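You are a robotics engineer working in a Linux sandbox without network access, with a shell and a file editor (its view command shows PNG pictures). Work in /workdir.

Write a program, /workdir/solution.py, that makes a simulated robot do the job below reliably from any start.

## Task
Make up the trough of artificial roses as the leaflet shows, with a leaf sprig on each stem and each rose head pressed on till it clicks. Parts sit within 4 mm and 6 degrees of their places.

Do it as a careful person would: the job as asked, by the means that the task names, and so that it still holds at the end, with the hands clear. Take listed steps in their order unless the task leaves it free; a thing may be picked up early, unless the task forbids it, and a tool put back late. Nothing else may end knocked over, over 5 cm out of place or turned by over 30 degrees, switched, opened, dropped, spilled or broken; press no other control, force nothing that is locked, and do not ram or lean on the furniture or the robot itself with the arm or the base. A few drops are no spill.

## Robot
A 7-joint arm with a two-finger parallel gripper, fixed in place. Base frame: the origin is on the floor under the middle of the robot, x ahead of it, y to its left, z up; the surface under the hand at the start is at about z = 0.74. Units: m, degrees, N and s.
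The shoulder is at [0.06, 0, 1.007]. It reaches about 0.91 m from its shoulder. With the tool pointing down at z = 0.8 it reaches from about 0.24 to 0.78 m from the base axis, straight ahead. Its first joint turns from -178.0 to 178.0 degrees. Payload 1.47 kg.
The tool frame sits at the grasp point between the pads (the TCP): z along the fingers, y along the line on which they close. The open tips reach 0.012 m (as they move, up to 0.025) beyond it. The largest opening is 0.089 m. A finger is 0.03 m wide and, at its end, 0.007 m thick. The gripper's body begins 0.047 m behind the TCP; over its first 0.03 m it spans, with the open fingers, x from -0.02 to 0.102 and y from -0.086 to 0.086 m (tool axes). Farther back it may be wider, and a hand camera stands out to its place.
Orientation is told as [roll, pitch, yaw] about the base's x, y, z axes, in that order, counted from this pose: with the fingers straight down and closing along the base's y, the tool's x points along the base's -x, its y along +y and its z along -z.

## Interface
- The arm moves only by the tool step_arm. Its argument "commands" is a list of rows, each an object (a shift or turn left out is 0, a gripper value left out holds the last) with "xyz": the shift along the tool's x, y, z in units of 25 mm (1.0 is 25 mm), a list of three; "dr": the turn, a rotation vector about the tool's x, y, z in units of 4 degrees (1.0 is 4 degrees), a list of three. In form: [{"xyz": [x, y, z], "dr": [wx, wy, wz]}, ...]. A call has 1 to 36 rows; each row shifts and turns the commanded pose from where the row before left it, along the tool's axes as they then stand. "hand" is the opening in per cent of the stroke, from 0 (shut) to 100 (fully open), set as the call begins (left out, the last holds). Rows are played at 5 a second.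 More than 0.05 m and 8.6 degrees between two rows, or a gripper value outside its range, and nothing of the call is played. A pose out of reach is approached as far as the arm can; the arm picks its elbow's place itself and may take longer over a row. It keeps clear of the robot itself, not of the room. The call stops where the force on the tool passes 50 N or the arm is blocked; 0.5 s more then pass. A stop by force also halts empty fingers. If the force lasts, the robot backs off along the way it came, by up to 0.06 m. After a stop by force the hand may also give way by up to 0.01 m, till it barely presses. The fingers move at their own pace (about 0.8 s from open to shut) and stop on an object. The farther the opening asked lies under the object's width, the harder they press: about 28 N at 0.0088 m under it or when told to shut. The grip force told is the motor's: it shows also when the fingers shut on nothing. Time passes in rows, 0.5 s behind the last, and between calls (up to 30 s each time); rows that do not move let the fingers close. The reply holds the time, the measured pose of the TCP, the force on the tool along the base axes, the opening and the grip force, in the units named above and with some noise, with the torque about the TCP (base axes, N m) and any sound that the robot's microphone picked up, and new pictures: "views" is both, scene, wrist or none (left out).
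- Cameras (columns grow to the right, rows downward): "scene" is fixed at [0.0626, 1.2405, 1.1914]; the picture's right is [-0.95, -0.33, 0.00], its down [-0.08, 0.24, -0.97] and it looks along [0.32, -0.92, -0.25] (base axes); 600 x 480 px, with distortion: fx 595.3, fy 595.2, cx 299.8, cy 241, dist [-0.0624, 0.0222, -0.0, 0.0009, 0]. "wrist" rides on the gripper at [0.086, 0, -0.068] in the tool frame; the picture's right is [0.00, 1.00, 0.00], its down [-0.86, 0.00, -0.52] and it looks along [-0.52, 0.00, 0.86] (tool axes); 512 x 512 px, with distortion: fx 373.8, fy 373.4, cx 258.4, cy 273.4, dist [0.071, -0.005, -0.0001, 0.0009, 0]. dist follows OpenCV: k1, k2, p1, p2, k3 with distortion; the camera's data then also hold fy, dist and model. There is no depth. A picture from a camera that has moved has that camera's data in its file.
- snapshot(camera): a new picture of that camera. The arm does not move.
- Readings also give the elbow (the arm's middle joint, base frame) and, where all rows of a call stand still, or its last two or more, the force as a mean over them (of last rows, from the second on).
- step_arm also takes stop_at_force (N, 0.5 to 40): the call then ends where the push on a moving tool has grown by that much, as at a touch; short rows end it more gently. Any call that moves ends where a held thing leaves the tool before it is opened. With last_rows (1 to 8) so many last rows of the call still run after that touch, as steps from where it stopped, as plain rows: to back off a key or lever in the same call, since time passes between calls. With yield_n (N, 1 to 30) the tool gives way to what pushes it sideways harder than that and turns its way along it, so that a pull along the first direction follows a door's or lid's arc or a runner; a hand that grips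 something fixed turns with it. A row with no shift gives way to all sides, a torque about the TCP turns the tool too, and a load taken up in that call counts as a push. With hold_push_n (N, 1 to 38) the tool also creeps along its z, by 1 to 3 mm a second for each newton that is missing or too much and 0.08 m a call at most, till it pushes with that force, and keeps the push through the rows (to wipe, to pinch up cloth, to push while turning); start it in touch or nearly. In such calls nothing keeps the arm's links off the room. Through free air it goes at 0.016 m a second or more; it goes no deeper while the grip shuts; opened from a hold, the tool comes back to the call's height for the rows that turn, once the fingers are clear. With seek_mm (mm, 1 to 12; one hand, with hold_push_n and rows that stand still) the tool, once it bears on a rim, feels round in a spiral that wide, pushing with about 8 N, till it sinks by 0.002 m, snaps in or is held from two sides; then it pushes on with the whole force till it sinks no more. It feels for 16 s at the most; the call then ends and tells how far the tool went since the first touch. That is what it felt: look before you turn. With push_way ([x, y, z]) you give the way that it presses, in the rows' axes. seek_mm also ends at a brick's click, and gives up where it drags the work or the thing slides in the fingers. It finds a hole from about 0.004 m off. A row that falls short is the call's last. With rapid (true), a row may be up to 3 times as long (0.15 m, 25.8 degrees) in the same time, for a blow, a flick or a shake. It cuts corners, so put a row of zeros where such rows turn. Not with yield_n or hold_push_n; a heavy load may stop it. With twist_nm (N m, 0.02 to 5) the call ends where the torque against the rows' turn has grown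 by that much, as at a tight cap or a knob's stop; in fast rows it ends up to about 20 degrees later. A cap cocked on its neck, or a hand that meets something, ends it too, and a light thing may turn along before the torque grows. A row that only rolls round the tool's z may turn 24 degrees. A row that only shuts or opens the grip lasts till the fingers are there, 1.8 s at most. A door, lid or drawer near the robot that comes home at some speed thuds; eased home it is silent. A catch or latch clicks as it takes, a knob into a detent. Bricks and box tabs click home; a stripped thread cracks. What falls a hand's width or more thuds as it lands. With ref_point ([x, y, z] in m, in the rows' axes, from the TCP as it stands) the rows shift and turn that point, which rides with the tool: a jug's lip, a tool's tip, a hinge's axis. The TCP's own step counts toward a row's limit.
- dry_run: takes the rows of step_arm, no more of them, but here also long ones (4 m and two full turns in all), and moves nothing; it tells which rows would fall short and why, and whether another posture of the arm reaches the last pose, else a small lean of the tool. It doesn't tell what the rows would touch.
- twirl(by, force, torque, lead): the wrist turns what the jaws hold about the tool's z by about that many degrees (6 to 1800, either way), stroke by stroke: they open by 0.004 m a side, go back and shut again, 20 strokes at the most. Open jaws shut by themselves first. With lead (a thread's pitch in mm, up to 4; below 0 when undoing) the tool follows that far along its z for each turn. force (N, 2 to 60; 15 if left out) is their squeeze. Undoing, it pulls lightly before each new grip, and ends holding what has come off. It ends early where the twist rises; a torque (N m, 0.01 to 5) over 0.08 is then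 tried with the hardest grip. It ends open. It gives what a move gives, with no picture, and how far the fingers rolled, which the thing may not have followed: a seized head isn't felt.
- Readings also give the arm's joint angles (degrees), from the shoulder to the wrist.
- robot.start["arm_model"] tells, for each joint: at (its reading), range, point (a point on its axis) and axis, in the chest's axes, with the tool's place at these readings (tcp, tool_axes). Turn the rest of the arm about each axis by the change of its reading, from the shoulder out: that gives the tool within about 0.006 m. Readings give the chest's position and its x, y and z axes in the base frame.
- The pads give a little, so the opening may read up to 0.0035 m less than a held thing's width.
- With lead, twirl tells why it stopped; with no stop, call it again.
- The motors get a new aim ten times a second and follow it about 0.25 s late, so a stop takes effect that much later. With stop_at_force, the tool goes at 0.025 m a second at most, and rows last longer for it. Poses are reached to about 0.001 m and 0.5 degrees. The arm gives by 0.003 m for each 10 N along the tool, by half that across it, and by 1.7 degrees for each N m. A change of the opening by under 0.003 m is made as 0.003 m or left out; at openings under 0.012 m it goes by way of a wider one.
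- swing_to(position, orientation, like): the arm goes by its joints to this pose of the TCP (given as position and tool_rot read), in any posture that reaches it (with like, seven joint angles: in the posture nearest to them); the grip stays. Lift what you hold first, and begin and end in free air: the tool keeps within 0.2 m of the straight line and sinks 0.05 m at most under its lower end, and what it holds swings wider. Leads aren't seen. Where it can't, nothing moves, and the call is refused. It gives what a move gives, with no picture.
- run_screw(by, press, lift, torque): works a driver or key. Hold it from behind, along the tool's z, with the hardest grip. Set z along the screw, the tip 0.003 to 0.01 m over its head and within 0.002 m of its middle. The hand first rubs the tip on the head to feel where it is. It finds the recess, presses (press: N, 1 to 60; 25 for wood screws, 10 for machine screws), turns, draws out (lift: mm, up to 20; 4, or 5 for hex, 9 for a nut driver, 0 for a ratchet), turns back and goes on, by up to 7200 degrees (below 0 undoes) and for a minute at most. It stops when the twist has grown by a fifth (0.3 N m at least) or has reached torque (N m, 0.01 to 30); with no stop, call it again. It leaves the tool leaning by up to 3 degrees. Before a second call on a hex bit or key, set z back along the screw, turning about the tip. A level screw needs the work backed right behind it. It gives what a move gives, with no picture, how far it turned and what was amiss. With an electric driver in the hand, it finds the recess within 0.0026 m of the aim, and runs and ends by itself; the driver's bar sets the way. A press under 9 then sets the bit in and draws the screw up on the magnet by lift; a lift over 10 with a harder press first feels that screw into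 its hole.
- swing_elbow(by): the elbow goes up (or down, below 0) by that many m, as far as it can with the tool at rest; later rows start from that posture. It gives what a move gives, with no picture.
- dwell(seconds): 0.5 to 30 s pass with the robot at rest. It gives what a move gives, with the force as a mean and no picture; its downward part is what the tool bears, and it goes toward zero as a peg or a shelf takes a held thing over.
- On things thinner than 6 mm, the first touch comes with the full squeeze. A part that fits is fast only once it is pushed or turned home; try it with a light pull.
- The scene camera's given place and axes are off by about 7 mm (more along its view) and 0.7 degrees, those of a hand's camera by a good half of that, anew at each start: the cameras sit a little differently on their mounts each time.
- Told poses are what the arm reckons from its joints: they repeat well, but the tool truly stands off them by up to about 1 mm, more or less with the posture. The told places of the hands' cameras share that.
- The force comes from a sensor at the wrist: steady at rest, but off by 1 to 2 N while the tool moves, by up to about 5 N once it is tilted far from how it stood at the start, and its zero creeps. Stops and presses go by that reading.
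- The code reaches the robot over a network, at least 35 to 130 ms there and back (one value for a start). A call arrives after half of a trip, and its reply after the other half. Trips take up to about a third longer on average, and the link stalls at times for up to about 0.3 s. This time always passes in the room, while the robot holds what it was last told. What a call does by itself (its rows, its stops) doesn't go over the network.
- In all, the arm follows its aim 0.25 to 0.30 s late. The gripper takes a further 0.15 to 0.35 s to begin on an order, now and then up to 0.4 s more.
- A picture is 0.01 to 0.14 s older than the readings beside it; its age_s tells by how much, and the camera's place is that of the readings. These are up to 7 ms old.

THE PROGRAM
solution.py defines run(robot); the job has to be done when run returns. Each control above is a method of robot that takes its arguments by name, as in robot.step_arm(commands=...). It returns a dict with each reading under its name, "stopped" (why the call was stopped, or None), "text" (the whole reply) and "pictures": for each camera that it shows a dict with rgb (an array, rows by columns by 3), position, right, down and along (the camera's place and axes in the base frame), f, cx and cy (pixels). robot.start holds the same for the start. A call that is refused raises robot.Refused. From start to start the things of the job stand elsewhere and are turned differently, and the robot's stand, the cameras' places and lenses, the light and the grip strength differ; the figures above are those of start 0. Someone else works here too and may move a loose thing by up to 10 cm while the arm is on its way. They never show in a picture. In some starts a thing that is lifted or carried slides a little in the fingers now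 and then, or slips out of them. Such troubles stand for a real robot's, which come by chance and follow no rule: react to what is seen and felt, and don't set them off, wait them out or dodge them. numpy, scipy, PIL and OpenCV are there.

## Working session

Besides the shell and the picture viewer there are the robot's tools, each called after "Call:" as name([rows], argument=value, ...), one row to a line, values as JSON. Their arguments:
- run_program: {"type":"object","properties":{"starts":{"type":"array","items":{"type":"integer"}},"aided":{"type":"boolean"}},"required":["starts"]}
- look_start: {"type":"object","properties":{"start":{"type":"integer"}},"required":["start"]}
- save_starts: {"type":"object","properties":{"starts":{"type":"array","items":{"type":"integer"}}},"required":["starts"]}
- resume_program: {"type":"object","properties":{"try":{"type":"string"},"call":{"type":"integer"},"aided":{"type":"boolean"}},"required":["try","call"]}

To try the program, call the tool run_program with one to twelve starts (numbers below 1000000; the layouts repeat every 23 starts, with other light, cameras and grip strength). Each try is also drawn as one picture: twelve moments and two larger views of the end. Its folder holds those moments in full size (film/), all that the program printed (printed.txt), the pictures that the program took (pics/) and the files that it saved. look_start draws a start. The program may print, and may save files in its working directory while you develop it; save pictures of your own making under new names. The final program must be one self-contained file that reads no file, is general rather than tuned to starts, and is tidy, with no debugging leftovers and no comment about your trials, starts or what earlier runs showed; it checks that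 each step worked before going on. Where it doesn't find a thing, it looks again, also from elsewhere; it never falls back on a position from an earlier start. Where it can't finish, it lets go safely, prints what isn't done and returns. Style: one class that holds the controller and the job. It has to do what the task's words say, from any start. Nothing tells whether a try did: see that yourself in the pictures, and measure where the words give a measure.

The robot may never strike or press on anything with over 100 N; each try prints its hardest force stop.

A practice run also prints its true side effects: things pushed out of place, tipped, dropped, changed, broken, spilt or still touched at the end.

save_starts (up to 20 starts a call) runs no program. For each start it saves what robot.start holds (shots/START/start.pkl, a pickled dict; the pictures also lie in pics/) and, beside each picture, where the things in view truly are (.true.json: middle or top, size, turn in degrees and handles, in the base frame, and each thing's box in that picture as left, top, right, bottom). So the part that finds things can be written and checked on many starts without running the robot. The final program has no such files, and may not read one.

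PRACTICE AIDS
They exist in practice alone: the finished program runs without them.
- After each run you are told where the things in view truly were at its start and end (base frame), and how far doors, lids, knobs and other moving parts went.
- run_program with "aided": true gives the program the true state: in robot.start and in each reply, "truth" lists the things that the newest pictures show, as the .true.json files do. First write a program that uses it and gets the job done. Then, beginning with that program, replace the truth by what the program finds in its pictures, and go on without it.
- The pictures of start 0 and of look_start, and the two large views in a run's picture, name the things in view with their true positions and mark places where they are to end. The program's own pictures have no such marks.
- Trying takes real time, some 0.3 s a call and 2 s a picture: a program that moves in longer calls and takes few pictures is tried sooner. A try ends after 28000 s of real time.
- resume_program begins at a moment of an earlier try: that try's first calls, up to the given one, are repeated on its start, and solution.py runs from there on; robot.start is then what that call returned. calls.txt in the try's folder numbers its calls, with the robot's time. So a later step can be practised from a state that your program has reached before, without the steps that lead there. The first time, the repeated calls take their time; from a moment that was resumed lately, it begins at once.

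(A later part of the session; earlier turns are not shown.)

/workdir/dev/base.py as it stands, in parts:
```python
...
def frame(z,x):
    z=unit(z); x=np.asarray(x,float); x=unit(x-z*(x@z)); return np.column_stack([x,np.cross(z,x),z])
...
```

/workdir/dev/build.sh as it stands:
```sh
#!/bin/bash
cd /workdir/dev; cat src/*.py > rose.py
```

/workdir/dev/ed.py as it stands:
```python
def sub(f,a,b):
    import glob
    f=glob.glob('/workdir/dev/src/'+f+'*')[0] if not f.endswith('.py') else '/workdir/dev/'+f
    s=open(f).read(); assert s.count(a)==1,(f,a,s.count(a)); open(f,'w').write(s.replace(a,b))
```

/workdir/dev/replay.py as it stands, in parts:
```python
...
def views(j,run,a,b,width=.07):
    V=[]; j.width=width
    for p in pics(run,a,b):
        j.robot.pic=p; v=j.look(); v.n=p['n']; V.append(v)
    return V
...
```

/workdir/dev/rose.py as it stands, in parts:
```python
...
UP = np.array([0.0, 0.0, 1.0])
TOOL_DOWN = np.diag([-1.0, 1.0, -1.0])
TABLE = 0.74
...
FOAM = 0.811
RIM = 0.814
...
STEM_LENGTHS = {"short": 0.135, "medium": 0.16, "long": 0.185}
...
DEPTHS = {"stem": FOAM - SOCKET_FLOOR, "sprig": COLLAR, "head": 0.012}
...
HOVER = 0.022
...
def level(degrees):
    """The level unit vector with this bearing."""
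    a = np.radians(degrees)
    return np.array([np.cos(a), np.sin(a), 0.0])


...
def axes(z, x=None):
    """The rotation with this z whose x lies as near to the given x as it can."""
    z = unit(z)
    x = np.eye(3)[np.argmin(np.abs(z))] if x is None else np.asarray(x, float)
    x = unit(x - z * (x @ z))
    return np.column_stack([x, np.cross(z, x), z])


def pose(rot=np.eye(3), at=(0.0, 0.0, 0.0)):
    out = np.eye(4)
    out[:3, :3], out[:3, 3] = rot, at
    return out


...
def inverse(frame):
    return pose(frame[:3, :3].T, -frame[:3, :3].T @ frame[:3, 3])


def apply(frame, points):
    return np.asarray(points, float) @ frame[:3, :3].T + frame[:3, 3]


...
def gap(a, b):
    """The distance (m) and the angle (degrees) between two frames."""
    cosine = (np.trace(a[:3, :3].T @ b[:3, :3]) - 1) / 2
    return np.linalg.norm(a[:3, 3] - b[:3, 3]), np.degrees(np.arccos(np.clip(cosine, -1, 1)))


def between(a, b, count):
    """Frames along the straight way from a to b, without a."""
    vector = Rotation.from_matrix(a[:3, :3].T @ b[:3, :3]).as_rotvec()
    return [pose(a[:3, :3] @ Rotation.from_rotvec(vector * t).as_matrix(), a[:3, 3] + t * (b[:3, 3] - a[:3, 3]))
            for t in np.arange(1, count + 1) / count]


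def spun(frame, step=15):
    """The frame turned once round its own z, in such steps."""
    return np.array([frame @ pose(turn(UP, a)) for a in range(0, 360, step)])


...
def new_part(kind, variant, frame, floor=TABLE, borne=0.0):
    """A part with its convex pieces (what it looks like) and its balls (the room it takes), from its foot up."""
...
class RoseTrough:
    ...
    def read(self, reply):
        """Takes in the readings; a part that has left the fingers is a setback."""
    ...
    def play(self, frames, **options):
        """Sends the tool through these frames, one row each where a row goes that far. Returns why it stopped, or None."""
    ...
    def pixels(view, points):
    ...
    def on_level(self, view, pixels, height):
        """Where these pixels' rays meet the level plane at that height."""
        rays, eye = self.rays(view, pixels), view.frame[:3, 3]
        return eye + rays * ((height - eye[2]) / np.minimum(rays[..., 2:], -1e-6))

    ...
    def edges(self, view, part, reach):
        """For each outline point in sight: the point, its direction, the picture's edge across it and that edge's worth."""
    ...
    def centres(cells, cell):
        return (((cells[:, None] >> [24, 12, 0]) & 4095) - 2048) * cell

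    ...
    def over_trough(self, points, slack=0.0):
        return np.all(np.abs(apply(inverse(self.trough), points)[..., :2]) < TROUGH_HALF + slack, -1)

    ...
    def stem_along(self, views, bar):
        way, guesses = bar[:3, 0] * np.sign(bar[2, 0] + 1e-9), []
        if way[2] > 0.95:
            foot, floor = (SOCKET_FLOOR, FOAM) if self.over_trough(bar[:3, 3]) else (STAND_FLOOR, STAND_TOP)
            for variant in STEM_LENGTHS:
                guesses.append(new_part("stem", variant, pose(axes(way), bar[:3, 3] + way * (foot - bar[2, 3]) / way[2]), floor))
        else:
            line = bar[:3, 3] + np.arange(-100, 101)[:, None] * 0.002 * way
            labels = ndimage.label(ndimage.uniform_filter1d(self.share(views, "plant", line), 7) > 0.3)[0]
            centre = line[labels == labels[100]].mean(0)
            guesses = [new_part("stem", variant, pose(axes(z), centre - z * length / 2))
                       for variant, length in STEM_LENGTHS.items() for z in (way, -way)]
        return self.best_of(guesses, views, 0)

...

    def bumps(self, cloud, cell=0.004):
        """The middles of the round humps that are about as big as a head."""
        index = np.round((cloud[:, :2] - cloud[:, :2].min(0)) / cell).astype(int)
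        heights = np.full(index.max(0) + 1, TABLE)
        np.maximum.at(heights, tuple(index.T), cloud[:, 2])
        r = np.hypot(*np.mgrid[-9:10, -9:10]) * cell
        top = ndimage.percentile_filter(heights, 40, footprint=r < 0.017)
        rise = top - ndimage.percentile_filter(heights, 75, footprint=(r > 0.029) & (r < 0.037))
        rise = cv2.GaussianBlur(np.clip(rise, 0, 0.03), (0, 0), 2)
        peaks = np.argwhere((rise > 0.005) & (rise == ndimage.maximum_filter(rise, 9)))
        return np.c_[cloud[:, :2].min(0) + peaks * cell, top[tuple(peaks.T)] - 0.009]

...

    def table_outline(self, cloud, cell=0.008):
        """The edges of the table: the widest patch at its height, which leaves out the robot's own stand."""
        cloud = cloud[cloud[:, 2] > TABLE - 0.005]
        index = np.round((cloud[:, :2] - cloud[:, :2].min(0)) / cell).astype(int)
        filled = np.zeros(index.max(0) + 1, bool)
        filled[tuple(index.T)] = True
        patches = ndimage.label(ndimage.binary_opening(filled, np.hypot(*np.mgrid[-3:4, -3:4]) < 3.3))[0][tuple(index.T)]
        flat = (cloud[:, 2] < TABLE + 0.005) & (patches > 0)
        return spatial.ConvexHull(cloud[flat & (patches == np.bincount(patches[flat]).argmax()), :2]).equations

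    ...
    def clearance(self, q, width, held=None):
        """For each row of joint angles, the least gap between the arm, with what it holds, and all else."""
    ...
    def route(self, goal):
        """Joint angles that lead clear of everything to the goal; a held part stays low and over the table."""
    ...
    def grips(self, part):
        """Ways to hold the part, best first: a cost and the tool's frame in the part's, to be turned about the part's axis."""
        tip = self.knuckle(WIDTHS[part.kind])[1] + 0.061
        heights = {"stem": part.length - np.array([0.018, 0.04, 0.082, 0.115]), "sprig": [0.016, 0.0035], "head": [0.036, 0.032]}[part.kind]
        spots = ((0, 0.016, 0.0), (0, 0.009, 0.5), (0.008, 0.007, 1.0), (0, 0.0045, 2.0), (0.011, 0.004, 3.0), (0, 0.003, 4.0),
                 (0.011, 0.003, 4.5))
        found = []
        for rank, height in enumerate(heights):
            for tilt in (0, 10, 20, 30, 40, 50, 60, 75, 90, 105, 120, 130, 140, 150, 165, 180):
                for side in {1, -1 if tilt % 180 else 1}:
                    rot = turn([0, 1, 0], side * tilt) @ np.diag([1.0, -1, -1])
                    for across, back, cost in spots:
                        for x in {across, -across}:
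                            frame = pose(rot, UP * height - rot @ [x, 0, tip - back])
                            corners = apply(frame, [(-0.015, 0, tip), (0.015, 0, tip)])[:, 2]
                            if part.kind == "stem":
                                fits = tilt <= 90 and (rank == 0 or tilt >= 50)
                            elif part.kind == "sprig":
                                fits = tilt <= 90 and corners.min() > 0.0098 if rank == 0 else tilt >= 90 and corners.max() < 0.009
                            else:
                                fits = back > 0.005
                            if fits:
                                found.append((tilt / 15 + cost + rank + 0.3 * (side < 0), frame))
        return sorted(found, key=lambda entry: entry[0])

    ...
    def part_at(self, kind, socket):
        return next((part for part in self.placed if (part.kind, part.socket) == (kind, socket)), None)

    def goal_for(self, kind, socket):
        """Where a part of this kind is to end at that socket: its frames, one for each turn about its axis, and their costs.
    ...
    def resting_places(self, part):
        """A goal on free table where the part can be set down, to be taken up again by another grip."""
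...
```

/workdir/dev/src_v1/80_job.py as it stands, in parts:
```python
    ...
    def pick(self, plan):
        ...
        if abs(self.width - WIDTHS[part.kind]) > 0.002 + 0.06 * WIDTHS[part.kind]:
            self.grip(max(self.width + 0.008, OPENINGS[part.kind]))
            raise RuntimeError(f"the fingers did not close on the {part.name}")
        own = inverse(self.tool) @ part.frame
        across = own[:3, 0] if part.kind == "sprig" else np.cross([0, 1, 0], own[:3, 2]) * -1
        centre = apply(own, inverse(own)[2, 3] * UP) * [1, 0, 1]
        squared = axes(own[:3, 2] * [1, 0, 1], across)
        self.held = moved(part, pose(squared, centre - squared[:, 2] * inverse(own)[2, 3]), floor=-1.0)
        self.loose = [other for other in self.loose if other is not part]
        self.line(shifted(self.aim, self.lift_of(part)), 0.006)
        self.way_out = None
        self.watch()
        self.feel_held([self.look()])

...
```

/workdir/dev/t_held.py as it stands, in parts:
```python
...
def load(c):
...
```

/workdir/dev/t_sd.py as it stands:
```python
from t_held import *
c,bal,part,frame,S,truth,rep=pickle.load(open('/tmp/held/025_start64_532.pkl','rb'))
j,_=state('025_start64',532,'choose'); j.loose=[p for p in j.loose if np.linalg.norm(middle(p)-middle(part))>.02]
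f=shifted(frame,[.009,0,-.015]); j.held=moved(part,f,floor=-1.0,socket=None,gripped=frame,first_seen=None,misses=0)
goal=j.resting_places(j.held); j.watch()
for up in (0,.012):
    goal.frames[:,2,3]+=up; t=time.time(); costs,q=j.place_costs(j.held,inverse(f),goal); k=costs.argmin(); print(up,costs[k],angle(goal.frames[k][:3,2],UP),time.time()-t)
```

```bash
cd /workdir/dev; cat src/10_arm.py src/40_trough.py; awk 'length>130' rose.py | wc -l;  awk 'length>120' rose.py | wc -l; python3 -m pyflakes rose.py 2>&1 | head
```

```text
    # ---------------------------------------------------------------- the arm's model

    def chain(self, q):
        """The joints' points and axes and the tool's frame for each row of joint angles."""
        delta = np.radians(np.atleast_2d(q) - self.model_angles)
        count = len(delta)
        rot, at = np.tile(np.eye(3), (count, 1, 1)), np.zeros((count, 3))
        points, directions = np.empty((count, 7, 3)), np.empty((count, 7, 3))
        for j, (axis, point) in enumerate(zip(self.model_axes, self.model_points)):
            points[:, j], directions[:, j] = rot @ point + at, rot @ axis
            skew = np.cross(np.eye(3), axis)
            step = (np.eye(3) + np.sin(delta[:, j])[:, None, None] * skew
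                    + (1 - np.cos(delta[:, j]))[:, None, None] * (skew @ skew))
            rot = rot @ step
            at = points[:, j] - rot @ point
        tools = np.tile(np.eye(4), (count, 1, 1))
        tools[:, :3, :3], tools[:, :3, 3] = rot @ self.model_tool[:3, :3], rot @ self.model_tool[:3, 3] + at
        return points, directions, tools

    def solve(self, targets, seed=None):
        """Joint angles, elbow up, for each target, and whether they reach it well within the joints' ranges."""
        targets = np.reshape(targets, (-1, 4, 4))
        if seed is None:
            wrist = targets[:, :3, 3] - 0.25 * targets[:, :3, 2] - self.shoulder
            q = np.tile([0.0, 10.0, 0.0, 100.0, 0.0, 60.0, 0.0], (len(targets), 1))
            q[:, 0] = np.degrees(np.arctan2(wrist[:, 1], wrist[:, 0]))
            own = np.swapaxes(self.chain(q)[2][:, :3, :3], 1, 2) @ targets[:, :3, :3]
            q[:, 6] = np.degrees(np.arctan2(own[:, 1, 0] - own[:, 0, 1], own[:, 0, 0] + own[:, 1, 1]))
        else:
            q = np.array(np.broadcast_to(seed, (len(targets), 7)), float)
        free = [0, 1, 3, 4, 5, 6]
        busy, miss = np.arange(len(q)), np.ones(len(q))
        for _ in range(40):
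            points, directions, tools = self.chain(q[busy])
            goal = targets[busy]
            spin = Rotation.from_matrix(goal[:, :3, :3] @ np.swapaxes(tools[:, :3, :3], 1, 2)).as_rotvec()
            error = np.hstack([goal[:, :3, 3] - tools[:, :3, 3], 0.3 * spin])
            miss[busy] = np.linalg.norm(error, axis=1)
            jacobian = np.concatenate([np.cross(directions, tools[:, None, :3, 3] - points), 0.3 * directions], 2)[:, free]
            normal = jacobian @ np.swapaxes(jacobian, 1, 2) + (1e-5 + 0.02 * miss[busy])[:, None, None] * np.eye(6)
            step = np.degrees(np.linalg.solve(normal, jacobian @ error[..., None])[..., 0])
            q[busy[:, None], free] += step / np.maximum(1, np.abs(step).max(1, keepdims=True) / 25)
            q[:, 3] = np.maximum(q[:, 3], 20.0)
            busy = busy[miss[busy] > 1e-4]
            if not len(busy):
                break
        if seed is None:
            q[:, 6] = wrap(q[:, 6])
        inside = np.all((q > self.limits[:, 0] + 5) & (q < self.limits[:, 1] - 5), axis=1)
        return q, (miss < 3e-4) & inside & (q[:, 3] > 26)

    # ---------------------------------------------------------------- the trough and the camera's mounting

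    def sample(self, view, image, points):
        """The image's values where these points show, and whether the hand and the picture's edge leave them in sight."""
        uv = self.pixels(view, points).astype(np.float32)
        count, shape = uv.size // 2, uv.shape[:-1]
        flat = np.resize(uv, (count // 256 + 1, 256, 2))
        values = self.lookup(image, flat)
        seen = cv2.remap(view.free, flat, None, cv2.INTER_NEAREST).ravel()[:count] > 0
        return values.reshape(flat.size // 2, -1)[:count].reshape(shape + image.shape[2:]), seen.reshape(shape)

    @staticmethod
    def grid(centre, half, cell):
        """A level square of points about centre; rows run along y and columns along x."""
        steps = np.arange(-round(half / cell), round(half / cell) + 1) * cell
        return centre + np.stack(np.broadcast_arrays(steps[None], steps[:, None], 0.0), -1)

    def rings_in(self, view):
        """The pale rings that show in the foam's plane."""
        cell = 0.001
        centre = self.on_level(view, [256, 230], FOAM)
        points = self.grid(centre, 0.32, cell)
        grey, seen = self.sample(view, view.grey, points)
        light, foam = np.log(grey + 0.024), self.sample(view, view.olive, points)[0]
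        r = np.hypot(*np.mgrid[-14:15, -14:15]) * cell
        band = lambda image, low, high: cv2.filter2D(image, -1, ((r >= low) & (r < high)) / np.sum((r >= low) & (r < high)))
        ring = band(light, 0.005, 0.0075)
        score = np.minimum(ring - band(light, 0.01, 0.014), 2 * (ring - band(light, 0, 0.003)))
        score *= (band(foam, 0.01, 0.014) > 0.6) & seen
        peaks = (score > 0.18) & (score == ndimage.maximum_filter(score, 21))
        return points[peaks]

    @staticmethod
    def sockets_of(trough):
        return apply(trough, [[PITCH * k, 0, 0] for k in range(-2, 3)])

    def find_trough(self, views):
        """The frame of the row of five sockets, or None."""
        rings = np.vstack([self.rings_in(view) for view in views])
        if len(rings) < 3:
            return None
        spots = np.array([(x, y, 0) for x in (-0.155, 0.155, -0.2, 0.2) for y in (-0.015, 0, 0.015)])
        best, found = 0, None
        for a in rings[np.unique(np.round(rings / 0.01), axis=0, return_index=True)[1]]:
            for b in rings[np.abs(np.linalg.norm(rings - a, axis=1) - 2 * PITCH) < 0.008][:3]:
                for middle_socket in (a, (a + b) / 2):
                    frame = pose(axes(UP, b - a), middle_socket)
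                    hits = (spatial.distance.cdist(self.sockets_of(frame), rings) < 0.008).sum(1)
                    if np.count_nonzero(hits) >= 3:
                        foam = self.share(views, "olive", apply(frame, spots)).reshape(2, -1).mean(1)
                        score = np.count_nonzero(hits) + 3 * (foam[0] - foam[1]) + 0.01 * hits.sum()
                        if score > max(best, 4.8):
                            best, found = score, frame
        return found

    def ring_centre(self, view, guess):
        """The pixel of the socket's middle, from its ring's outer edge, or None."""
        spokes = np.array([level(a) for a in range(0, 360, 10)])
        centre = np.array(guess, float)
        for reach in (0.0045, 0.003, 0.0015):
            radii = RING + np.arange(-reach, reach, 0.00025)
            points = centre + spokes[:, None] * radii[:, None]
            inner, seen = self.sample(view, view.grey, points - 0.0008 * spokes[:, None])
            outer, also = self.sample(view, view.grey, points + 0.0008 * spokes[:, None])
            plant, _ = self.sample(view, view.plant, points)
            drop = (inner - outer) / (inner + outer + 0.03)
            good = seen.all(1) & also.all(1) & (drop.max(1) > 0.08) & (plant.max(1) < 0.5)
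            if good.sum() < 22:
                return None
            edge = radii[0] + 0.00025 * self.peak(inner - outer)
            terms = np.c_[spokes[:, :2], np.ones(36)][good]
            weight = np.ones(len(terms))
            for _ in range(6):
                fit = np.linalg.lstsq(terms * weight[:, None], edge[good] * weight, rcond=None)[0]
                misfit = terms @ fit - edge[good]
                weight = 1 / np.sqrt(1 + (misfit / 0.0003) ** 2)
            centre[:2] += fit[:2]
        round_enough = np.sum(np.abs(misfit) < 0.0004) >= 20 and abs(fit[2] - RING) < 0.0008
        return self.pixels(view, centre) if round_enough else None

    @staticmethod
    def peak(rows):
        """Where each row has its top, between samples."""
        at = np.clip(rows.argmax(1), 1, rows.shape[1] - 2)
        before, top, after = (rows[np.arange(len(rows)), at + k] for k in (-1, 0, 1))
        return at + np.clip((after - before) / np.maximum(2 * (2 * top - before - after), 1e-9), -1, 1)

    def sightings(self, views, trough):
        found = [(view, k, self.ring_centre(view, socket))
                 for view in views for k, socket in enumerate(self.sockets_of(trough))]
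        return [sighting for sighting in found if sighting[2] is not None]

    def fit_trough(self, views, calibrate=False):
        """Sets the trough, and if asked how the camera really sits on the hand, by the sockets' places in these views."""
        for _ in range(2):
            sightings = self.sightings(views, self.trough)
            if len(sightings) < 3:
                return False
            spreads = np.r_[0.01, 0.01, 0.1, np.repeat([0.004, 0.008] if calibrate else [], 3)]

            def misfit(x):
                sockets = self.sockets_of(nudged(self.trough, [*x[1:3], x[0], 0, 0, x[3]]))
                if calibrate:
                    self.camera_error = nudged(np.eye(4), x[4:])
                    for view in views:
                        view.frame = view.told @ self.camera_error
                pixels = [self.pixels(view, sockets[k]) - pixel for view, k, pixel in sightings]
                return np.r_[np.ravel(pixels) / 0.4, x[1:] / spreads, (sockets[2, 2] - FOAM) / 0.0005]

            x = optimize.least_squares(misfit, np.zeros(len(spreads) + 1), loss="soft_l1", x_scale=0.001).x
            misfit(x)
            self.move_trough(nudged(self.trough, [*x[1:3], x[0], 0, 0, x[3]]))
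        return True

    def move_trough(self, frame):
        for part in self.placed:
            part.frame = frame @ inverse(self.trough) @ part.frame
        self.trough = frame
14
56
python3.13: No module named pyflakes
```

```bash
cd /workdir/dev; sed -i 's/\[.009,0,-.015\]/[.0102,0,-.0173]/' t_sd.py; OMP_NUM_THREADS=1 python3 t_sd.py; python3 - <<'E'
import ast,re
src=open('rose.py').read(); t=ast.parse(src)
names=[n.name for n in ast.walk(t) if isinstance(n,ast.FunctionDef)]+[x.id for n in t.body if isinstance(n,ast.Assign) for y in n.targets for x in ast.walk(y) if isinstance(x,ast.Name)]+['Counter','Bag','ndimage','optimize','spatial','csgraph','Rotation']
print('unused',[n for n in names if len(re.findall(r'\b'+n+r'\b',src))<2])
attrs={n.attr for n in ast.walk(t) if isinstance(n,ast.Attribute) and isinstance(n.ctx,ast.Store)}; loads={n.attr for n in ast.walk(t) if isinstance(n,ast.Attribute) and isinstance(n.ctx,ast.Load)}
print('attrs never read',attrs-loads)
for f in ast.walk(t):
    if isinstance(f,ast.FunctionDef):
        st={n.id for n in ast.walk(f) if isinstance(n,ast.Name) and isinstance(n.ctx,ast.Store)}|{a.arg for a in f.args.args}; ld={n.id for n in ast.walk(f) if isinstance(n,ast.Name) and isinstance(n.ctx,ast.Load)}
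        if st-ld-{'_'}: print(f.name,st-ld-{'_'})
E
grep -n '.\{121,\}' src/*.py | sed 's/^src\///; s/  */ /g' | cut -c1-175
```

```text
0 inf 180.0 0.1068565845489502
0.012 3.7120735649919085 0.0 0.18775391578674316
unused ['__init__']
attrs never read set()
bumps {'self'}
table_outline {'self'}
00_head.py:144: leaf = np.array([(0.007, 0.002, 0.005), (0.0095, 0.0068, 0.0065), (0.014, 0.0105, 0.008), (0.021, 0.012, 0.0098),
00_head.py:158: balls = [(0, 0, 0.006, 0.007), (0, 0, 0.026, 0.018)] + [(*(0.01 * level(a))[:2], 0.033, 0.012) for a in range(0, 360, 60)]
10_arm.py:40: jacobian = np.concatenate([np.cross(directions, tools[:, None, :3, 3] - points), 0.3 * directions], 2)[:, free]
20_move.py:21: """Sends the tool through these frames, one row each where a row goes that far. Returns why it stopped, or None."""
30_cam.py:11: lens = np.array([[picture["f"], 0, picture["cx"]], [0, picture.get("fy", picture["f"]), picture["cy"]], [0, 0, 1.0]])
30_cam.py:33: """A view of the room from the wrist; its in_hand is the same picture as a view of the held part, in the tool's frame."""
40_trough.py:5: """The image's values where these points show, and whether the hand and the picture's edge leave them in sight."""
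40_trough.py:27: band = lambda image, low, high: cv2.filter2D(image, -1, ((r >= low) & (r < high)) / np.sum((r >= low) & (r < high)))
40_trough.py:95: """Sets the trough, and if asked how the camera really sits on the hand, by the sockets' places in these views."""
50_fit.py:5: """Points on the part's outline in this view, their outward directions in the picture and their pieces' looks."""
50_fit.py:32: """For each outline point in sight: the point, its direction, the picture's edge across it and that edge's worth."""
50_fit.py:60: fits[looks == name] = (np.maximum(ahead(own, -2), ahead(own, -3)) * np.maximum(1 - 0.8 * beyond, 0))[looks == name]
50_fit.py:85: shifts = self.pixels(edges.view, edges.points + 1e-4 * np.array(moves)) - self.pixels(edges.view, edges.points)
60_scene.py:14: pictures.append(cv2.copyMakeBorder(np.uint8(255 * np.sqrt(picture)), 0, 0, lowest + count, -lowest, cv2.BORDER_CONSTANT))
60_scene.py:16: matcher = cv2.StereoSGBM_create(lowest, count, 5, P1=600, P2=4000, disp12MaxDiff=1, preFilterCap=31, uniquenessRatio=12,
60_scene.py:73: seen &= ~self.over_trough(points + ray * (RIM - points[:, 2:]) / ray[:, 2:]) | (points[:, 2] > FOAM - 0.001)
60_scene.py:88: counts = np.convolve(np.bincount(np.int64((high @ frame[:, 2] + 3) / 0.003), minlength=3), np.ones(3), "same")
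60_scene.py:102: before, after = (np.sort(np.r_[beyond[beyond > 0], np.full(21, unseen)])[20] for beyond in (along[0] - bare, bare - along[-1]))
65_find.py:24: return [pose(np.column_stack([x[k], y[k], np.cross(x[k], y[k])]), centres[k]) for k in np.argsort(-score) if score[k] > 0.45]
65_find.py:43: guesses.append(new_part("stem", variant, pose(axes(way), bar[:3, 3] + way * (foot - bar[2, 3]) / way[2]), floor))
65_find.py:53: guesses = [new_part("sprig", "leaf", bar @ pose(turn([1, 0, 0], roll)) @ pose(at=-0.009 * UP)) for roll in (0, 180, 70, -70)]
65_find.py:67: shifts = [np.zeros(3)] + ([] if coloured else [0.014 * UP, -0.014 * UP, *(0.008 * level(a) for a in range(0, 360, 60))])
68_map.py:8: patches = ndimage.label(ndimage.binary_opening(filled, np.hypot(*np.mgrid[-3:4, -3:4]) < 3.3))[0][tuple(index.T)]
70_plan.py:9: finger = [(x, pad + 0.0035, tip - back, 0.004) for x in (-0.011, -0.004, 0.004, 0.011) for back in (0.004, 0.012)]
70_plan.py:30: points += [apply(self.trough, foam)] + [apply(self.trough, walls + UP * (z - FOAM)) for z in np.arange(RIM, TABLE, -0.005)]
70_plan.py:46: gaps[:, group] = np.minimum(gaps[:, group], self.obstacles.query(centres[:, group], distance_upper_bound=reach)[0])
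70_plan.py:58: share = np.clip(self.random.uniform(-0.4, 1.4, (count, 1)) + self.random.normal(0, 0.25, (count, 1)) * (np.arange(7) > 3), 0, 1)
70_plan.py:86: if np.any(self.clearance(np.linspace(nodes[a], nodes[b], len(run)), self.width, self.held) < needed):
70_plan.py:97: way = next((way for way in (self.route(goal[0]) for _ in range(3)) if way is not None), None) if reached[0] else None
70_plan.py:118: """Ways to hold the part, best first: a cost and the tool's frame in the part's, to be turned about the part's axis."""
70_plan.py:120: heights = {"stem": part.length - np.array([0.018, 0.04, 0.082, 0.115]), "sprig": [0.016, 0.0035], "head": [0.036, 0.032]}[part.kind]
70_plan.py:121: spots = ((0, 0.016, 0.0), (0, 0.009, 0.5), (0.008, 0.007, 1.0), (0, 0.0045, 2.0), (0.011, 0.004, 3.0), (0, 0.003, 4.0),
70_plan.py:135: fits = tilt <= 90 and corners.min() > 0.0098 if rank == 0 else tilt >= 90 and corners.max() < 0.009
70_plan.py:143: """The cost (inf where it can't be done) and joint angles of each tool frame, passed through with these shifts."""
75_look.py:10: if self.play(between(self.aim, target, int(max(distance / (0.025 if self.held else 0.04), degrees / 7)) + 1)):
75_look.py:21: """The tool's frame that has the camera look straight down from there; close to the robot it is turned sideways."""
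75_look.py:44: spots = self.on_level(room, np.vstack([np.argwhere(room.pale < 128)[:, ::-1], [0, 0]]), TABLE + 0.03) - self.shoulder
75_look.py:70: extra += self.look_from([pose(axes(-UP, level(centre + yaw)), above) for yaw in (-150, -90, -30, 30, 90, 150)])
80_job.py:27: plan = suits and self.plan(urgent, self.goal_for(kind, socket)) or self.plan(urgent, self.resting_places(urgent))
80_job.py:34: # Shadows and blurred edges leave low specks in the map; the fingers feel their way in, so these may be risked.
80_job.py:46: guesses += [new_part("stem", variant, part.frame, part.floor) for variant in STEM_LENGTHS if variant != part.variant]
80_job.py:82: if self.play(between(self.aim, close, 10) + between(close, target, 7), stop_at_force=5) and gap(self.tool, target)[0] > 0.0025:
80_job.py:94: self.loose, self.placed = ([other for other in parts if other is not part] for parts in (self.loose, self.placed))
80_job.py:105: pivot = pose(axes(anchor[:3, 2], np.cross([0, 1, 0], anchor[:3, 2])), apply(anchor, UP * apply(inverse(anchor), 0.012 * UP)[2]))
80_job.py:160: """Where a part of this kind is to end at that socket: its frames, one for each turn about its axis, and their costs.
80_job.py:166: seat = pose(axes(stem.frame[:3, 2], self.trough[:3, 1]), apply(stem.frame, UP * (stem.length - DEPTHS[kind])))
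80_job.py:179: span, girth, pitches, rolls = {"stem": (part.length / 2, 0.005, (90,), ()), "sprig": (0.0, 0.043, (0, 30, 50), (20, 58, 75, 116)),
80_job.py:181: tilts = {(axis, side * tilt) for axis, angles in enumerate((rolls, pitches)) for tilt in angles for side in (1, -1)}
80_job.py:192: frames.append(pose(rot, spots[k] + UP * (TABLE + 0.001 - np.min(points @ rot[2]))) @ pose(at=-UP * part.length / 2))
80_job.py:246: """Lowers the held part from this height along the seat's axis till it bears. Returns how far above the seat it is then."""
80_job.py:253: """Slides the held part into or onto its seat, or feels a little way round for the hole. Returns whether it went."""
80_job.py:261: steps = sorted(((x, y) for x in range(-5, 6) for y in range(-2, 3)), key=lambda step: np.hypot(step[0], narrow * step[1]))
80_job.py:275: """Pushes the head down its stem till it clicks, keeping the hand over it as the arm gives. Returns the hardest push."""
80_job.py:343: return abs(part.frame[2, 3] - seat[2, 3]) < 0.0045 and turned < (4.5 if self.part_at("head", part.socket) else 2.5)
80_job.py:363: tools = np.array([pose(axes(-UP, level(a)), apply(head.frame, UP * (head.length + tip + HOVER))) for a in range(0, 360, 15)])
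80_job.py:467: """Gets a part of this kind to sit at that socket; gives up, with an empty hand, when setbacks pile up or recur."""
```

```bash
cd /workdir/dev; rm -rf src_v5; cp -r src src_v5; cp rose.py rose_v5.py; python3 - <<'E'
from ed import sub
sub('00','''        leaf = np.array([(0.007, 0.002, 0.005), (0.0095, 0.0068, 0.0065), (0.014, 0.0105, 0.008), (0.021, 0.012, 0.0098),
                         (0.028, 0.0105, 0.0103), (0.035, 0.0065, 0.0098), (0.043, 0.0, 0.0087)])
''','''        leaf = np.array([(0.007, 0.002, 0.005), (0.0095, 0.0068, 0.0065), (0.014, 0.0105, 0.008),
                         (0.021, 0.012, 0.0098), (0.028, 0.0105, 0.0103), (0.035, 0.0065, 0.0098),
                         (0.043, 0.0, 0.0087)])
''')
sub('00','''(0, 0, 0.026, 0.018)] + [(*(0.01 * level(a))[:2], 0.033, 0.012) for a in range(0, 360, 60)]''','''(0, 0, 0.026, 0.018)]
        balls += [(*(0.01 * level(a))[:2], 0.033, 0.012) for a in range(0, 360, 60)]''')
sub('10','''            jacobian = np.concatenate([np.cross(directions, tools[:, None, :3, 3] - points), 0.3 * directions], 2)[:, free]
''','''            sweeps = np.cross(directions, tools[:, None, :3, 3] - points)
            jacobian = np.concatenate([sweeps, 0.3 * directions], 2)[:, free]
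''')
sub('20','Sends the tool through these frames, one row each where a row goes that far. Returns why it stopped, or None.','Sends the tool through these frames, in rows no longer than allowed. Returns why it stopped, or None.')
sub('30','''        lens = np.array([[picture["f"], 0, picture["cx"]], [0, picture.get("fy", picture["f"]), picture["cy"]], [0, 0, 1.0]])
''','''        fx, fy = picture["f"], picture.get("fy", picture["f"])
        lens = np.array([[fx, 0, picture["cx"]], [0, fy, picture["cy"]], [0, 0, 1.0]])
''')
sub('30',"A view of the room from the wrist; its in_hand is the same picture as a view of the held part, in the tool's frame.","A view of the room from the wrist; its in_hand is the same picture in the tool's frame, for the held part.")
sub('40',"The image's values where these points show, and whether the hand and the picture's edge leave them in sight.","The image's values where these points show, and whether they are in sight.")
sub('40','''        band = lambda image, low, high: cv2.filter2D(image, -1, ((r >= low) & (r < high)) / np.sum((r >= low) & (r < high)))
''','''
        def band(image, low, high):
            within = (r >= low) & (r < high)
            return cv2.filter2D(image, -1, within / within.sum())

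''')
sub('40',"Sets the trough, and if asked how the camera really sits on the hand, by the sockets' places in these views.","Sets the trough, and if asked how the camera sits on the hand, by the sockets' places in these views.")
sub('50',"Points on the part's outline in this view, their outward directions in the picture and their pieces' looks.","Points on the part's outline in this view, their outward directions and their pieces' looks.")
sub('50',"For each outline point in sight: the point, its direction, the picture's edge across it and that edge's worth.","For each outline point in sight: the point, its direction, the edge across it and that edge's worth.")
sub('50','''            fits[looks == name] = (np.maximum(ahead(own, -2), ahead(own, -3)) * np.maximum(1 - 0.8 * beyond, 0))[looks == name]
''','''            within = np.maximum(ahead(own, -2), ahead(own, -3))
            fits[looks == name] = (within * np.maximum(1 - 0.8 * beyond, 0))[looks == name]
''')
sub('50','''                shifts = self.pixels(edges.view, edges.points + 1e-4 * np.array(moves)) - self.pixels(edges.view, edges.points)
''','''                shifts = self.pixels(edges.view, edges.points + 1e-4 * np.array(moves))
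                shifts -= self.pixels(edges.view, edges.points)
''')
sub('60','''            pictures.append(cv2.copyMakeBorder(np.uint8(255 * np.sqrt(picture)), 0, 0, lowest + count, -lowest, cv2.BORDER_CONSTANT))
''','''            picture = np.uint8(255 * np.sqrt(picture))
            pictures.append(cv2.copyMakeBorder(picture, 0, 0, lowest + count, -lowest, cv2.BORDER_CONSTANT))
''')
sub('60','''preFilterCap=31, uniquenessRatio=12,
                                        speckleWindowSize=60, speckleRange=2, mode=cv2.STEREO_SGBM_MODE_SGBM_3WAY)''','''preFilterCap=31,
                                        uniquenessRatio=12, speckleWindowSize=60, speckleRange=2,
                                        mode=cv2.STEREO_SGBM_MODE_SGBM_3WAY)''')
sub('60','''                seen &= ~self.over_trough(points + ray * (RIM - points[:, 2:]) / ray[:, 2:]) | (points[:, 2] > FOAM - 0.001)
''','''                at_rim = points + ray * (RIM - points[:, 2:]) / ray[:, 2:]
                seen &= ~self.over_trough(at_rim) | (points[:, 2] > FOAM - 0.001)
''')
sub('60','''                counts = np.convolve(np.bincount(np.int64((high @ frame[:, 2] + 3) / 0.003), minlength=3), np.ones(3), "same")
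''','''                layers = np.bincount(np.int64((high @ frame[:, 2] + 3) / 0.003), minlength=3)
                counts = np.convolve(layers, np.ones(3), "same")
''')
sub('60','''np.full(21, unseen)])[20] for beyond in''','''np.full(21, unseen)])[20]
                             for beyond in''')
sub('65','''centres[k]) for k in np.argsort(-score)''','''centres[k])
                for k in np.argsort(-score)''')
sub('65','''            for variant in STEM_LENGTHS:
                guesses.append(new_part("stem", variant, pose(axes(way), bar[:3, 3] + way * (foot - bar[2, 3]) / way[2]), floor))
''','''            frame = pose(axes(way), bar[:3, 3] + way * (foot - bar[2, 3]) / way[2])
            guesses = [new_part("stem", variant, frame, floor) for variant in STEM_LENGTHS]
''')
sub('65','way, guesses = bar[:3, 0] * np.sign(bar[2, 0] + 1e-9), []','way = bar[:3, 0] * np.sign(bar[2, 0] + 1e-9)')
sub('65','''pose(at=-0.009 * UP)) for roll in''','''pose(at=-0.009 * UP))
                   for roll in''')
sub('65','''        shifts = [np.zeros(3)] + ([] if coloured else [0.014 * UP, -0.014 * UP, *(0.008 * level(a) for a in range(0, 360, 60))])
''','''        shifts = [np.zeros(3)]
        if not coloured:
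            shifts += [0.014 * UP, -0.014 * UP, *(0.008 * level(a) for a in range(0, 360, 60))]
''')
sub('65','''    def bumps(self, cloud''','''    @staticmethod
    def bumps(cloud''')
sub('68','''    def table_outline(self, cloud''','''    @staticmethod
    def table_outline(cloud''')
sub('68','''        patches = ndimage.label(ndimage.binary_opening(filled, np.hypot(*np.mgrid[-3:4, -3:4]) < 3.3))[0][tuple(index.T)]
''','''        filled = ndimage.binary_opening(filled, np.hypot(*np.mgrid[-3:4, -3:4]) < 3.3)
        patches = ndimage.label(filled)[0][tuple(index.T)]
''')
sub('70','''tip - back, 0.004) for x in (-0.011''','''tip - back, 0.004)
                  for x in (-0.011''')
sub('70','''[apply(self.trough, foam)] + [apply(''','''[apply(self.trough, foam)]
            points += [apply(''')
sub('70','''            gaps[:, group] = np.minimum(gaps[:, group], self.obstacles.query(centres[:, group], distance_upper_bound=reach)[0])
''','''            nearest = self.obstacles.query(centres[:, group], distance_upper_bound=reach)[0]
            gaps[:, group] = np.minimum(gaps[:, group], nearest)
''')
sub('70','''        share = np.clip(self.random.uniform(-0.4, 1.4, (count, 1)) + self.random.normal(0, 0.25, (count, 1)) * (np.arange(7) > 3), 0, 1)
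        seeds = start + share * (goal - start)
''','''        share, wrist_lead = self.random.uniform(-0.4, 1.4, (count, 1)), self.random.normal(0, 0.25, (count, 1))
        seeds = start + np.clip(share + wrist_lead * (np.arange(7) > 3), 0, 1) * (goal - start)
''')
sub('70','''                    if np.any(self.clearance(np.linspace(nodes[a], nodes[b], len(run)), self.width, self.held) < needed):
''','''                    leg = np.linspace(nodes[a], nodes[b], len(run))
                    if np.any(self.clearance(leg, self.width, self.held) < needed):
''')
sub('70','''        way = next((way for way in (self.route(goal[0]) for _ in range(3)) if way is not None), None) if reached[0] else None
''','''        tries = (self.route(goal[0]) for _ in range(3 if reached[0] else 0))
        way = next((way for way in tries if way is not None), None)
''')
sub('70',"Ways to hold the part, best first: a cost and the tool's frame in the part's, to be turned about the part's axis.","Ways to hold the part, best first: a cost and the tool's frame in the part's, to be turned about its axis.")
sub('70','''"sprig": [0.016, 0.0035], "head": [0.036, 0.032]}[part.kind]''','''"sprig": [0.016, 0.0035],
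                   "head": [0.036, 0.032]}[part.kind]''')
sub('70','''(0.011, 0.004, 3.0), (0, 0.003, 4.0),
                 (0.011, 0.003, 4.5))''','''(0.011, 0.004, 3.0),
                 (0, 0.003, 4.0), (0.011, 0.003, 4.5))''')
sub('70','''                            elif part.kind == "sprig":
                                fits = tilt <= 90 and corners.min() > 0.0098 if rank == 0 else tilt >= 90 and corners.max() < 0.009
''','''                            elif part.kind == "sprig" and rank == 0:
                                fits = tilt <= 90 and corners.min() > 0.0098
                            elif part.kind == "sprig":
                                fits = tilt >= 90 and corners.max() < 0.009
''')
sub('70',"The cost (inf where it can't be done) and joint angles of each tool frame, passed through with these shifts.","The cost (inf where it can't be done) and joint angles of each tool frame, passed with these shifts.")
sub('75','''                if self.play(between(self.aim, target, int(max(distance / (0.025 if self.held else 0.04), degrees / 7)) + 1)):
''','''                pace = 0.025 if self.held else 0.04
                if self.play(between(self.aim, target, int(max(distance / pace, degrees / 7)) + 1)):
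''')
sub('75',"The tool's frame that has the camera look straight down from there; close to the robot it is turned sideways.","The tool's frame that has the camera look straight down from there; near the robot it is turned sideways.")
sub('75','''        spots = self.on_level(room, np.vstack([np.argwhere(room.pale < 128)[:, ::-1], [0, 0]]), TABLE + 0.03) - self.shoulder
''','''        coloured = np.vstack([np.argwhere(room.pale < 128)[:, ::-1], [0, 0]])
        spots = self.on_level(room, coloured, TABLE + 0.03) - self.shoulder
''')
sub('75','for yaw in (-150, -90, -30, 30, 90, 150)])','for yaw in range(-150, 151, 60)])')
sub('80','''            plan = suits and self.plan(urgent, self.goal_for(kind, socket)) or self.plan(urgent, self.resting_places(urgent))
''','''            plan = self.plan(urgent, self.goal_for(kind, socket)) if suits else None
            plan = plan or self.plan(urgent, self.resting_places(urgent))
''')
sub('80','# Shadows and blurred edges leave low specks in the map; the fingers feel their way in, so these may be risked.','# Shadows leave low specks in the map; the fingers feel their way in, so these may be risked.')
sub('80','''part.frame, part.floor) for variant in''','''part.frame, part.floor)
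                        for variant in''')
sub('80','''        if self.play(between(self.aim, close, 10) + between(close, target, 7), stop_at_force=5) and gap(self.tool, target)[0] > 0.0025:
''','''        stopped = self.play(between(self.aim, close, 10) + between(close, target, 7), stop_at_force=5)
        if stopped and gap(self.tool, target)[0] > 0.0025:
''')
sub('80','''        self.loose, self.placed = ([other for other in parts if other is not part] for parts in (self.loose, self.placed))
''','''        self.loose = [other for other in self.loose if other is not part]
        self.placed = [other for other in self.placed if other is not part]
''')
sub('80','''        pivot = pose(axes(anchor[:3, 2], np.cross([0, 1, 0], anchor[:3, 2])), apply(anchor, UP * apply(inverse(anchor), 0.012 * UP)[2]))
''','''        pinch = apply(anchor, UP * apply(inverse(anchor), 0.012 * UP)[2])
        pivot = pose(axes(anchor[:3, 2], np.cross([0, 1, 0], anchor[:3, 2])), pinch)
''')
sub('80',"Where a part of this kind is to end at that socket: its frames, one for each turn about its axis, and their costs.","Where a part of this kind is to end at that socket: a frame and a cost for each turn about its axis.")
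sub('80','''            seat = pose(axes(stem.frame[:3, 2], self.trough[:3, 1]), apply(stem.frame, UP * (stem.length - DEPTHS[kind])))
''','''            foot = apply(stem.frame, UP * (stem.length - DEPTHS[kind]))
            seat = pose(axes(stem.frame[:3, 2], self.trough[:3, 1]), foot)
''')
sub('80','''(90,), ()), "sprig": (0.0''','''(90,), ()),
                                       "sprig": (0.0''')
sub('80','''for axis, angles in enumerate((rolls, pitches)) for tilt in angles for side in (1, -1)}''','''for axis, angles in enumerate((rolls, pitches))
                 for tilt in angles for side in (1, -1)}''')
sub('80','''                    frames.append(pose(rot, spots[k] + UP * (TABLE + 0.001 - np.min(points @ rot[2]))) @ pose(at=-UP * part.length / 2))
''','''                    height = TABLE + 0.001 - np.min(points @ rot[2])
                    frames.append(pose(rot, spots[k] + UP * height) @ pose(at=-UP * part.length / 2))
''')
sub('80',"Lowers the held part from this height along the seat's axis till it bears. Returns how far above the seat it is then.","Lowers the held part from this height along the seat's axis till it bears. Returns the height left.")
sub('80',"Slides the held part into or onto its seat, or feels a little way round for the hole. Returns whether it went.","Slides the held part into or onto its seat, feeling round for the hole. Returns whether it went.")
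sub('80','''for y in range(-2, 3)), key=lambda''','''for y in range(-2, 3)),
                       key=lambda''')
sub('80',"Pushes the head down its stem till it clicks, keeping the hand over it as the arm gives. Returns the hardest push.","Pushes the head straight down its stem till it clicks. Returns the hardest push.")
sub('80','''        return abs(part.frame[2, 3] - seat[2, 3]) < 0.0045 and turned < (4.5 if self.part_at("head", part.socket) else 2.5)
''','''        allowed = 4.5 if self.part_at("head", part.socket) else 2.5
        return abs(part.frame[2, 3] - seat[2, 3]) < 0.0045 and turned < allowed
''')
sub('80','''        tools = np.array([pose(axes(-UP, level(a)), apply(head.frame, UP * (head.length + tip + HOVER))) for a in range(0, 360, 15)])
''','''        tools = spun(pose(TOOL_DOWN, apply(head.frame, UP * (head.length + tip + HOVER))))
''')
sub('80',"Gets a part of this kind to sit at that socket; gives up, with an empty hand, when setbacks pile up or recur.","Gets a part of this kind to sit at that socket; gives up, hand empty, when setbacks pile up or recur.")
E
./build.sh; awk 'length>120 {print FILENAME": "FNR": "$0}' src/*.py; wc -l rose.py; python3 -c "import rose; print('ok')"; grep -n '#' rose.py | grep -v -- '-----' | cut -c1-150; cat flags.py
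```

```text
1755 rose.py
ok
32:# For a held part: how freely it is fitted (m, rad), and along which of these six it may have slid how far.
606:                # Pale petals are no other colour than the table; their outline is the last strong edge.
1284:            # Shadows leave low specks in the map; the fingers feel their way in, so these may be risked.
1480:            # The fingertips may reach lower than the part; then they touch down first.
DROPS={}
NOPRESS=()
```

```bash
cd /workdir; python3 - <<'E'
import json,glob,cv2,numpy as np
ims=[]
for s in range(23):
    f=sorted(glob.glob(f'shots/{s}/pics/*scene*.true.json') or glob.glob(f'shots/{s}/**/*scene*.true.json',recursive=True))[0]
    T=json.load(open(f)); T=T if isinstance(T,list) else T.get('things',T)
    L=[t for t in T if 'leaflet' in t['name']]
    if s==0: print([t['name'] for t in T], L)
    im=cv2.imread(f.replace('.true.json','.png'))
    if L:
        l,t,r,b=[int(v) for v in L[0]['box']]; c=im[max(t-5,0):b+5,max(l-5,0):r+5]
    else: c=im
    c=cv2.resize(c,(256,200)); cv2.putText(c,str(s),(3,16),0,.6,(0,0,255),2); ims.append(c)
ims.append(ims[0]*0)
cv2.imwrite('dev/a.png',np.vstack([np.hstack(ims[k:k+6]) for k in range(0,24,6)]))
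E
```

```text
['white flower trough', 'short stem', 'leaf sprig', 'medium stem', 'leaf sprig', 'long stem', 'leaf sprig', 'medium stem', 'leaf sprig', 'short stem', 'white rose head', 'pink rose head', 'purple rose head', 'pink rose head', 'white rose head', 'leaf peg board'] []
```

View /workdir/dev/a.png

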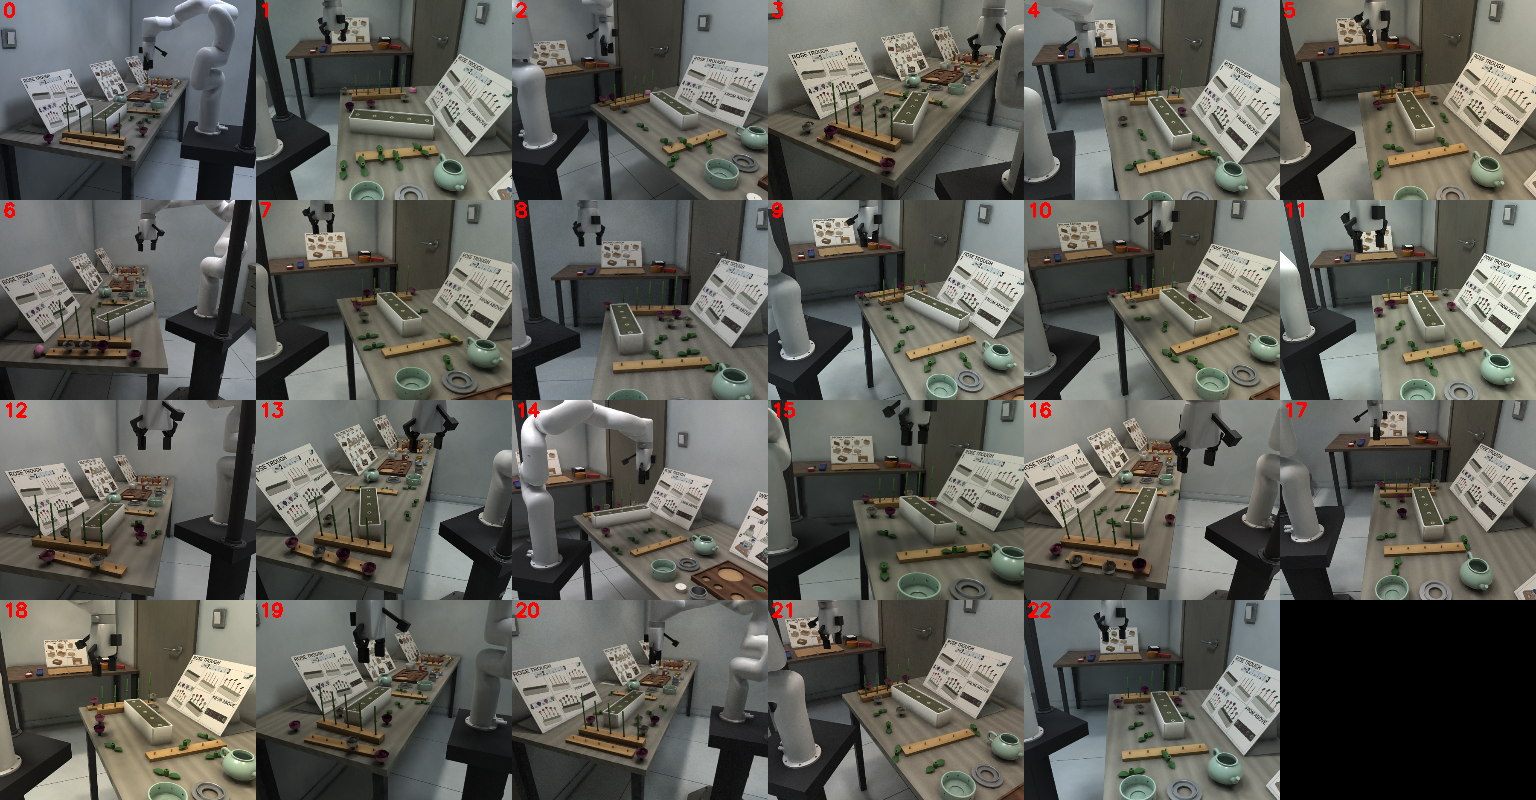

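Call:
run_program(starts=[64,73], aided=true)

```text
start 64: the program ran to its end; ended at 2262 s after 1876 calls; force stops 0; side effects: none; picture: runs/026_start64/film.png
truly, at the start (base frame, m): white flower trough middle [0.354, 0.466, 0.777], turned -47.0 degrees; short stem middle [0.16, 0.567, 0.814], turned -44.0 degrees; leaf sprig middle [0.533, 0.178, 0.75], turned -3.0 degrees; medium stem middle [0.203, 0.61, 0.826], turned -44.0 degrees; leaf sprig middle [0.32, 0.25, 0.75], turned -13.0 degrees; long stem middle [0.287, 0.696, 0.839], turned -44.0 degrees; leaf sprig middle [0.651, 0.34, 0.75], turned -136.0 degrees; medium stem middle [0.244, 0.653, 0.826], turned -44.0 degrees; leaf sprig middle [0.547, 0.35, 0.764], turned 78.0 degrees; short stem middle [0.117, 0.523, 0.813], turned -44.0 degrees; leaf sprig middle [0.604, 0.461, 0.75], turned 155.0 degrees; white rose head middle [0.339, 0.631, 0.762], turned 51.0 degrees; pink rose head middle [0.167, 0.413, 0.762], turned 132.0 degrees; purple rose head middle [0.223, 0.318, 0.762], turned -74.0 degrees; pink rose head middle [0.03, 0.577, 0.776], turned 56.0 degrees; white rose head middle [0.261, 0.808, 0.762], turned -108.0 degrees
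truly, at the end (base frame, m): white flower trough middle [0.354, 0.466, 0.777], turned -47.0 degrees; short stem middle [0.258, 0.568, 0.841], turned -45.0 degrees; leaf sprig middle [0.258, 0.568, 0.861], turned 43.0 degrees; medium stem middle [0.306, 0.517, 0.854], turned -61.0 degrees; leaf sprig middle [0.45, 0.365, 0.861], turned 43.0 degrees; long stem middle [0.354, 0.466, 0.866], turned -54.0 degrees; leaf sprig middle [0.402, 0.416, 0.886], turned -136.0 degrees; medium stem middle [0.402, 0.416, 0.854], turned -60.0 degrees; leaf sprig middle [0.353, 0.466, 0.911], turned 45.0 degrees; short stem middle [0.45, 0.365, 0.841], turned -104.0 degrees; leaf sprig middle [0.306, 0.517, 0.886], turned -138.0 degrees; white rose head middle [0.258, 0.568, 0.919], turned 49.0 degrees; pink rose head middle [0.402, 0.416, 0.944], turned 101.0 degrees; purple rose head middle [0.354, 0.466, 0.969], turned -76.0 degrees; pink rose head middle [0.306, 0.517, 0.944], turned 23.0 degrees; white rose head middle [0.411, 0.388, 0.831], turned -91.0 degrees
setback: the white head is not to be seen at its place
setback: the white head can't be gripped where it lies
setback: the white head can't be gripped where it lies
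setback: the white head can't be gripped where it lies
setback: the white head can't be gripped where it lies
setback: the white head can't be gripped where it lies
setback: the white head can't be gripped where it lies
not done: the white head at socket 5

start 73: the program ran to its end; ended at 986 s after 834 calls; force stops 0; side effects: none; picture: runs/026_start73/film.png
truly, at the start (base frame, m): white flower trough middle [0.565, 0.137, 0.777], turned -89.0 degrees; short stem middle [0.535, 0.379, 0.814], turned -99.0 degrees; leaf sprig middle [0.376, -0.065, 0.75], turned 16.0 degrees; medium stem middle [0.595, 0.369, 0.826], turned -99.0 degrees; leaf sprig middle [0.453, -0.031, 0.752], turned -77.0 degrees; long stem middle [0.713, 0.349, 0.839], turned -99.0 degrees; leaf sprig middle [0.655, 0.004, 0.75], turned 115.0 degrees; medium stem middle [0.654, 0.359, 0.826], turned -99.0 degrees; leaf sprig middle [0.643, -0.097, 0.764], turned -32.0 degrees; short stem middle [0.475, 0.39, 0.813], turned -99.0 degrees; leaf sprig middle [0.442, 0.102, 0.75], turned 94.0 degrees; white rose head middle [0.723, 0.46, 0.762], turned 122.0 degrees; pink rose head middle [0.359, 0.509, 0.762], turned 55.0 degrees; purple rose head middle [0.505, 0.476, 0.776], turned -163.0 degrees; pink rose head middle [0.67, 0.209, 0.762], turned 148.0 degrees; white rose head middle [0.38, 0.2, 0.762], turned -59.0 degrees
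truly, at the end (base frame, m): white flower trough middle [0.566, 0.137, 0.777], turned -89.0 degrees; short stem middle [0.568, -0.003, 0.841], turned -144.0 degrees; leaf sprig middle [0.565, 0.137, 0.911], turned 1.0 degrees; medium stem middle [0.564, 0.207, 0.854], turned -118.0 degrees; leaf sprig middle [0.564, 0.206, 0.886], turned 1.0 degrees; long stem middle [0.565, 0.137, 0.866], turned -115.0 degrees; leaf sprig middle [0.563, 0.276, 0.861], turned -178.0 degrees; medium stem middle [0.566, 0.067, 0.854], turned -143.0 degrees; leaf sprig middle [0.566, 0.066, 0.886], turned 2.0 degrees; short stem middle [0.563, 0.277, 0.841], turned -113.0 degrees; leaf sprig middle [0.568, -0.004, 0.861], turned 1.0 degrees; white rose head middle [0.568, -0.004, 0.919], turned 101.0 degrees; pink rose head middle [0.566, 0.067, 0.944], turned -5.0 degrees; purple rose head middle [0.565, 0.137, 0.969], turned 168.0 degrees; pink rose head middle [0.564, 0.207, 0.944], turned 150.0 degrees; white rose head middle [0.563, 0.276, 0.919], turned -58.0 degrees
the trough is made up
```

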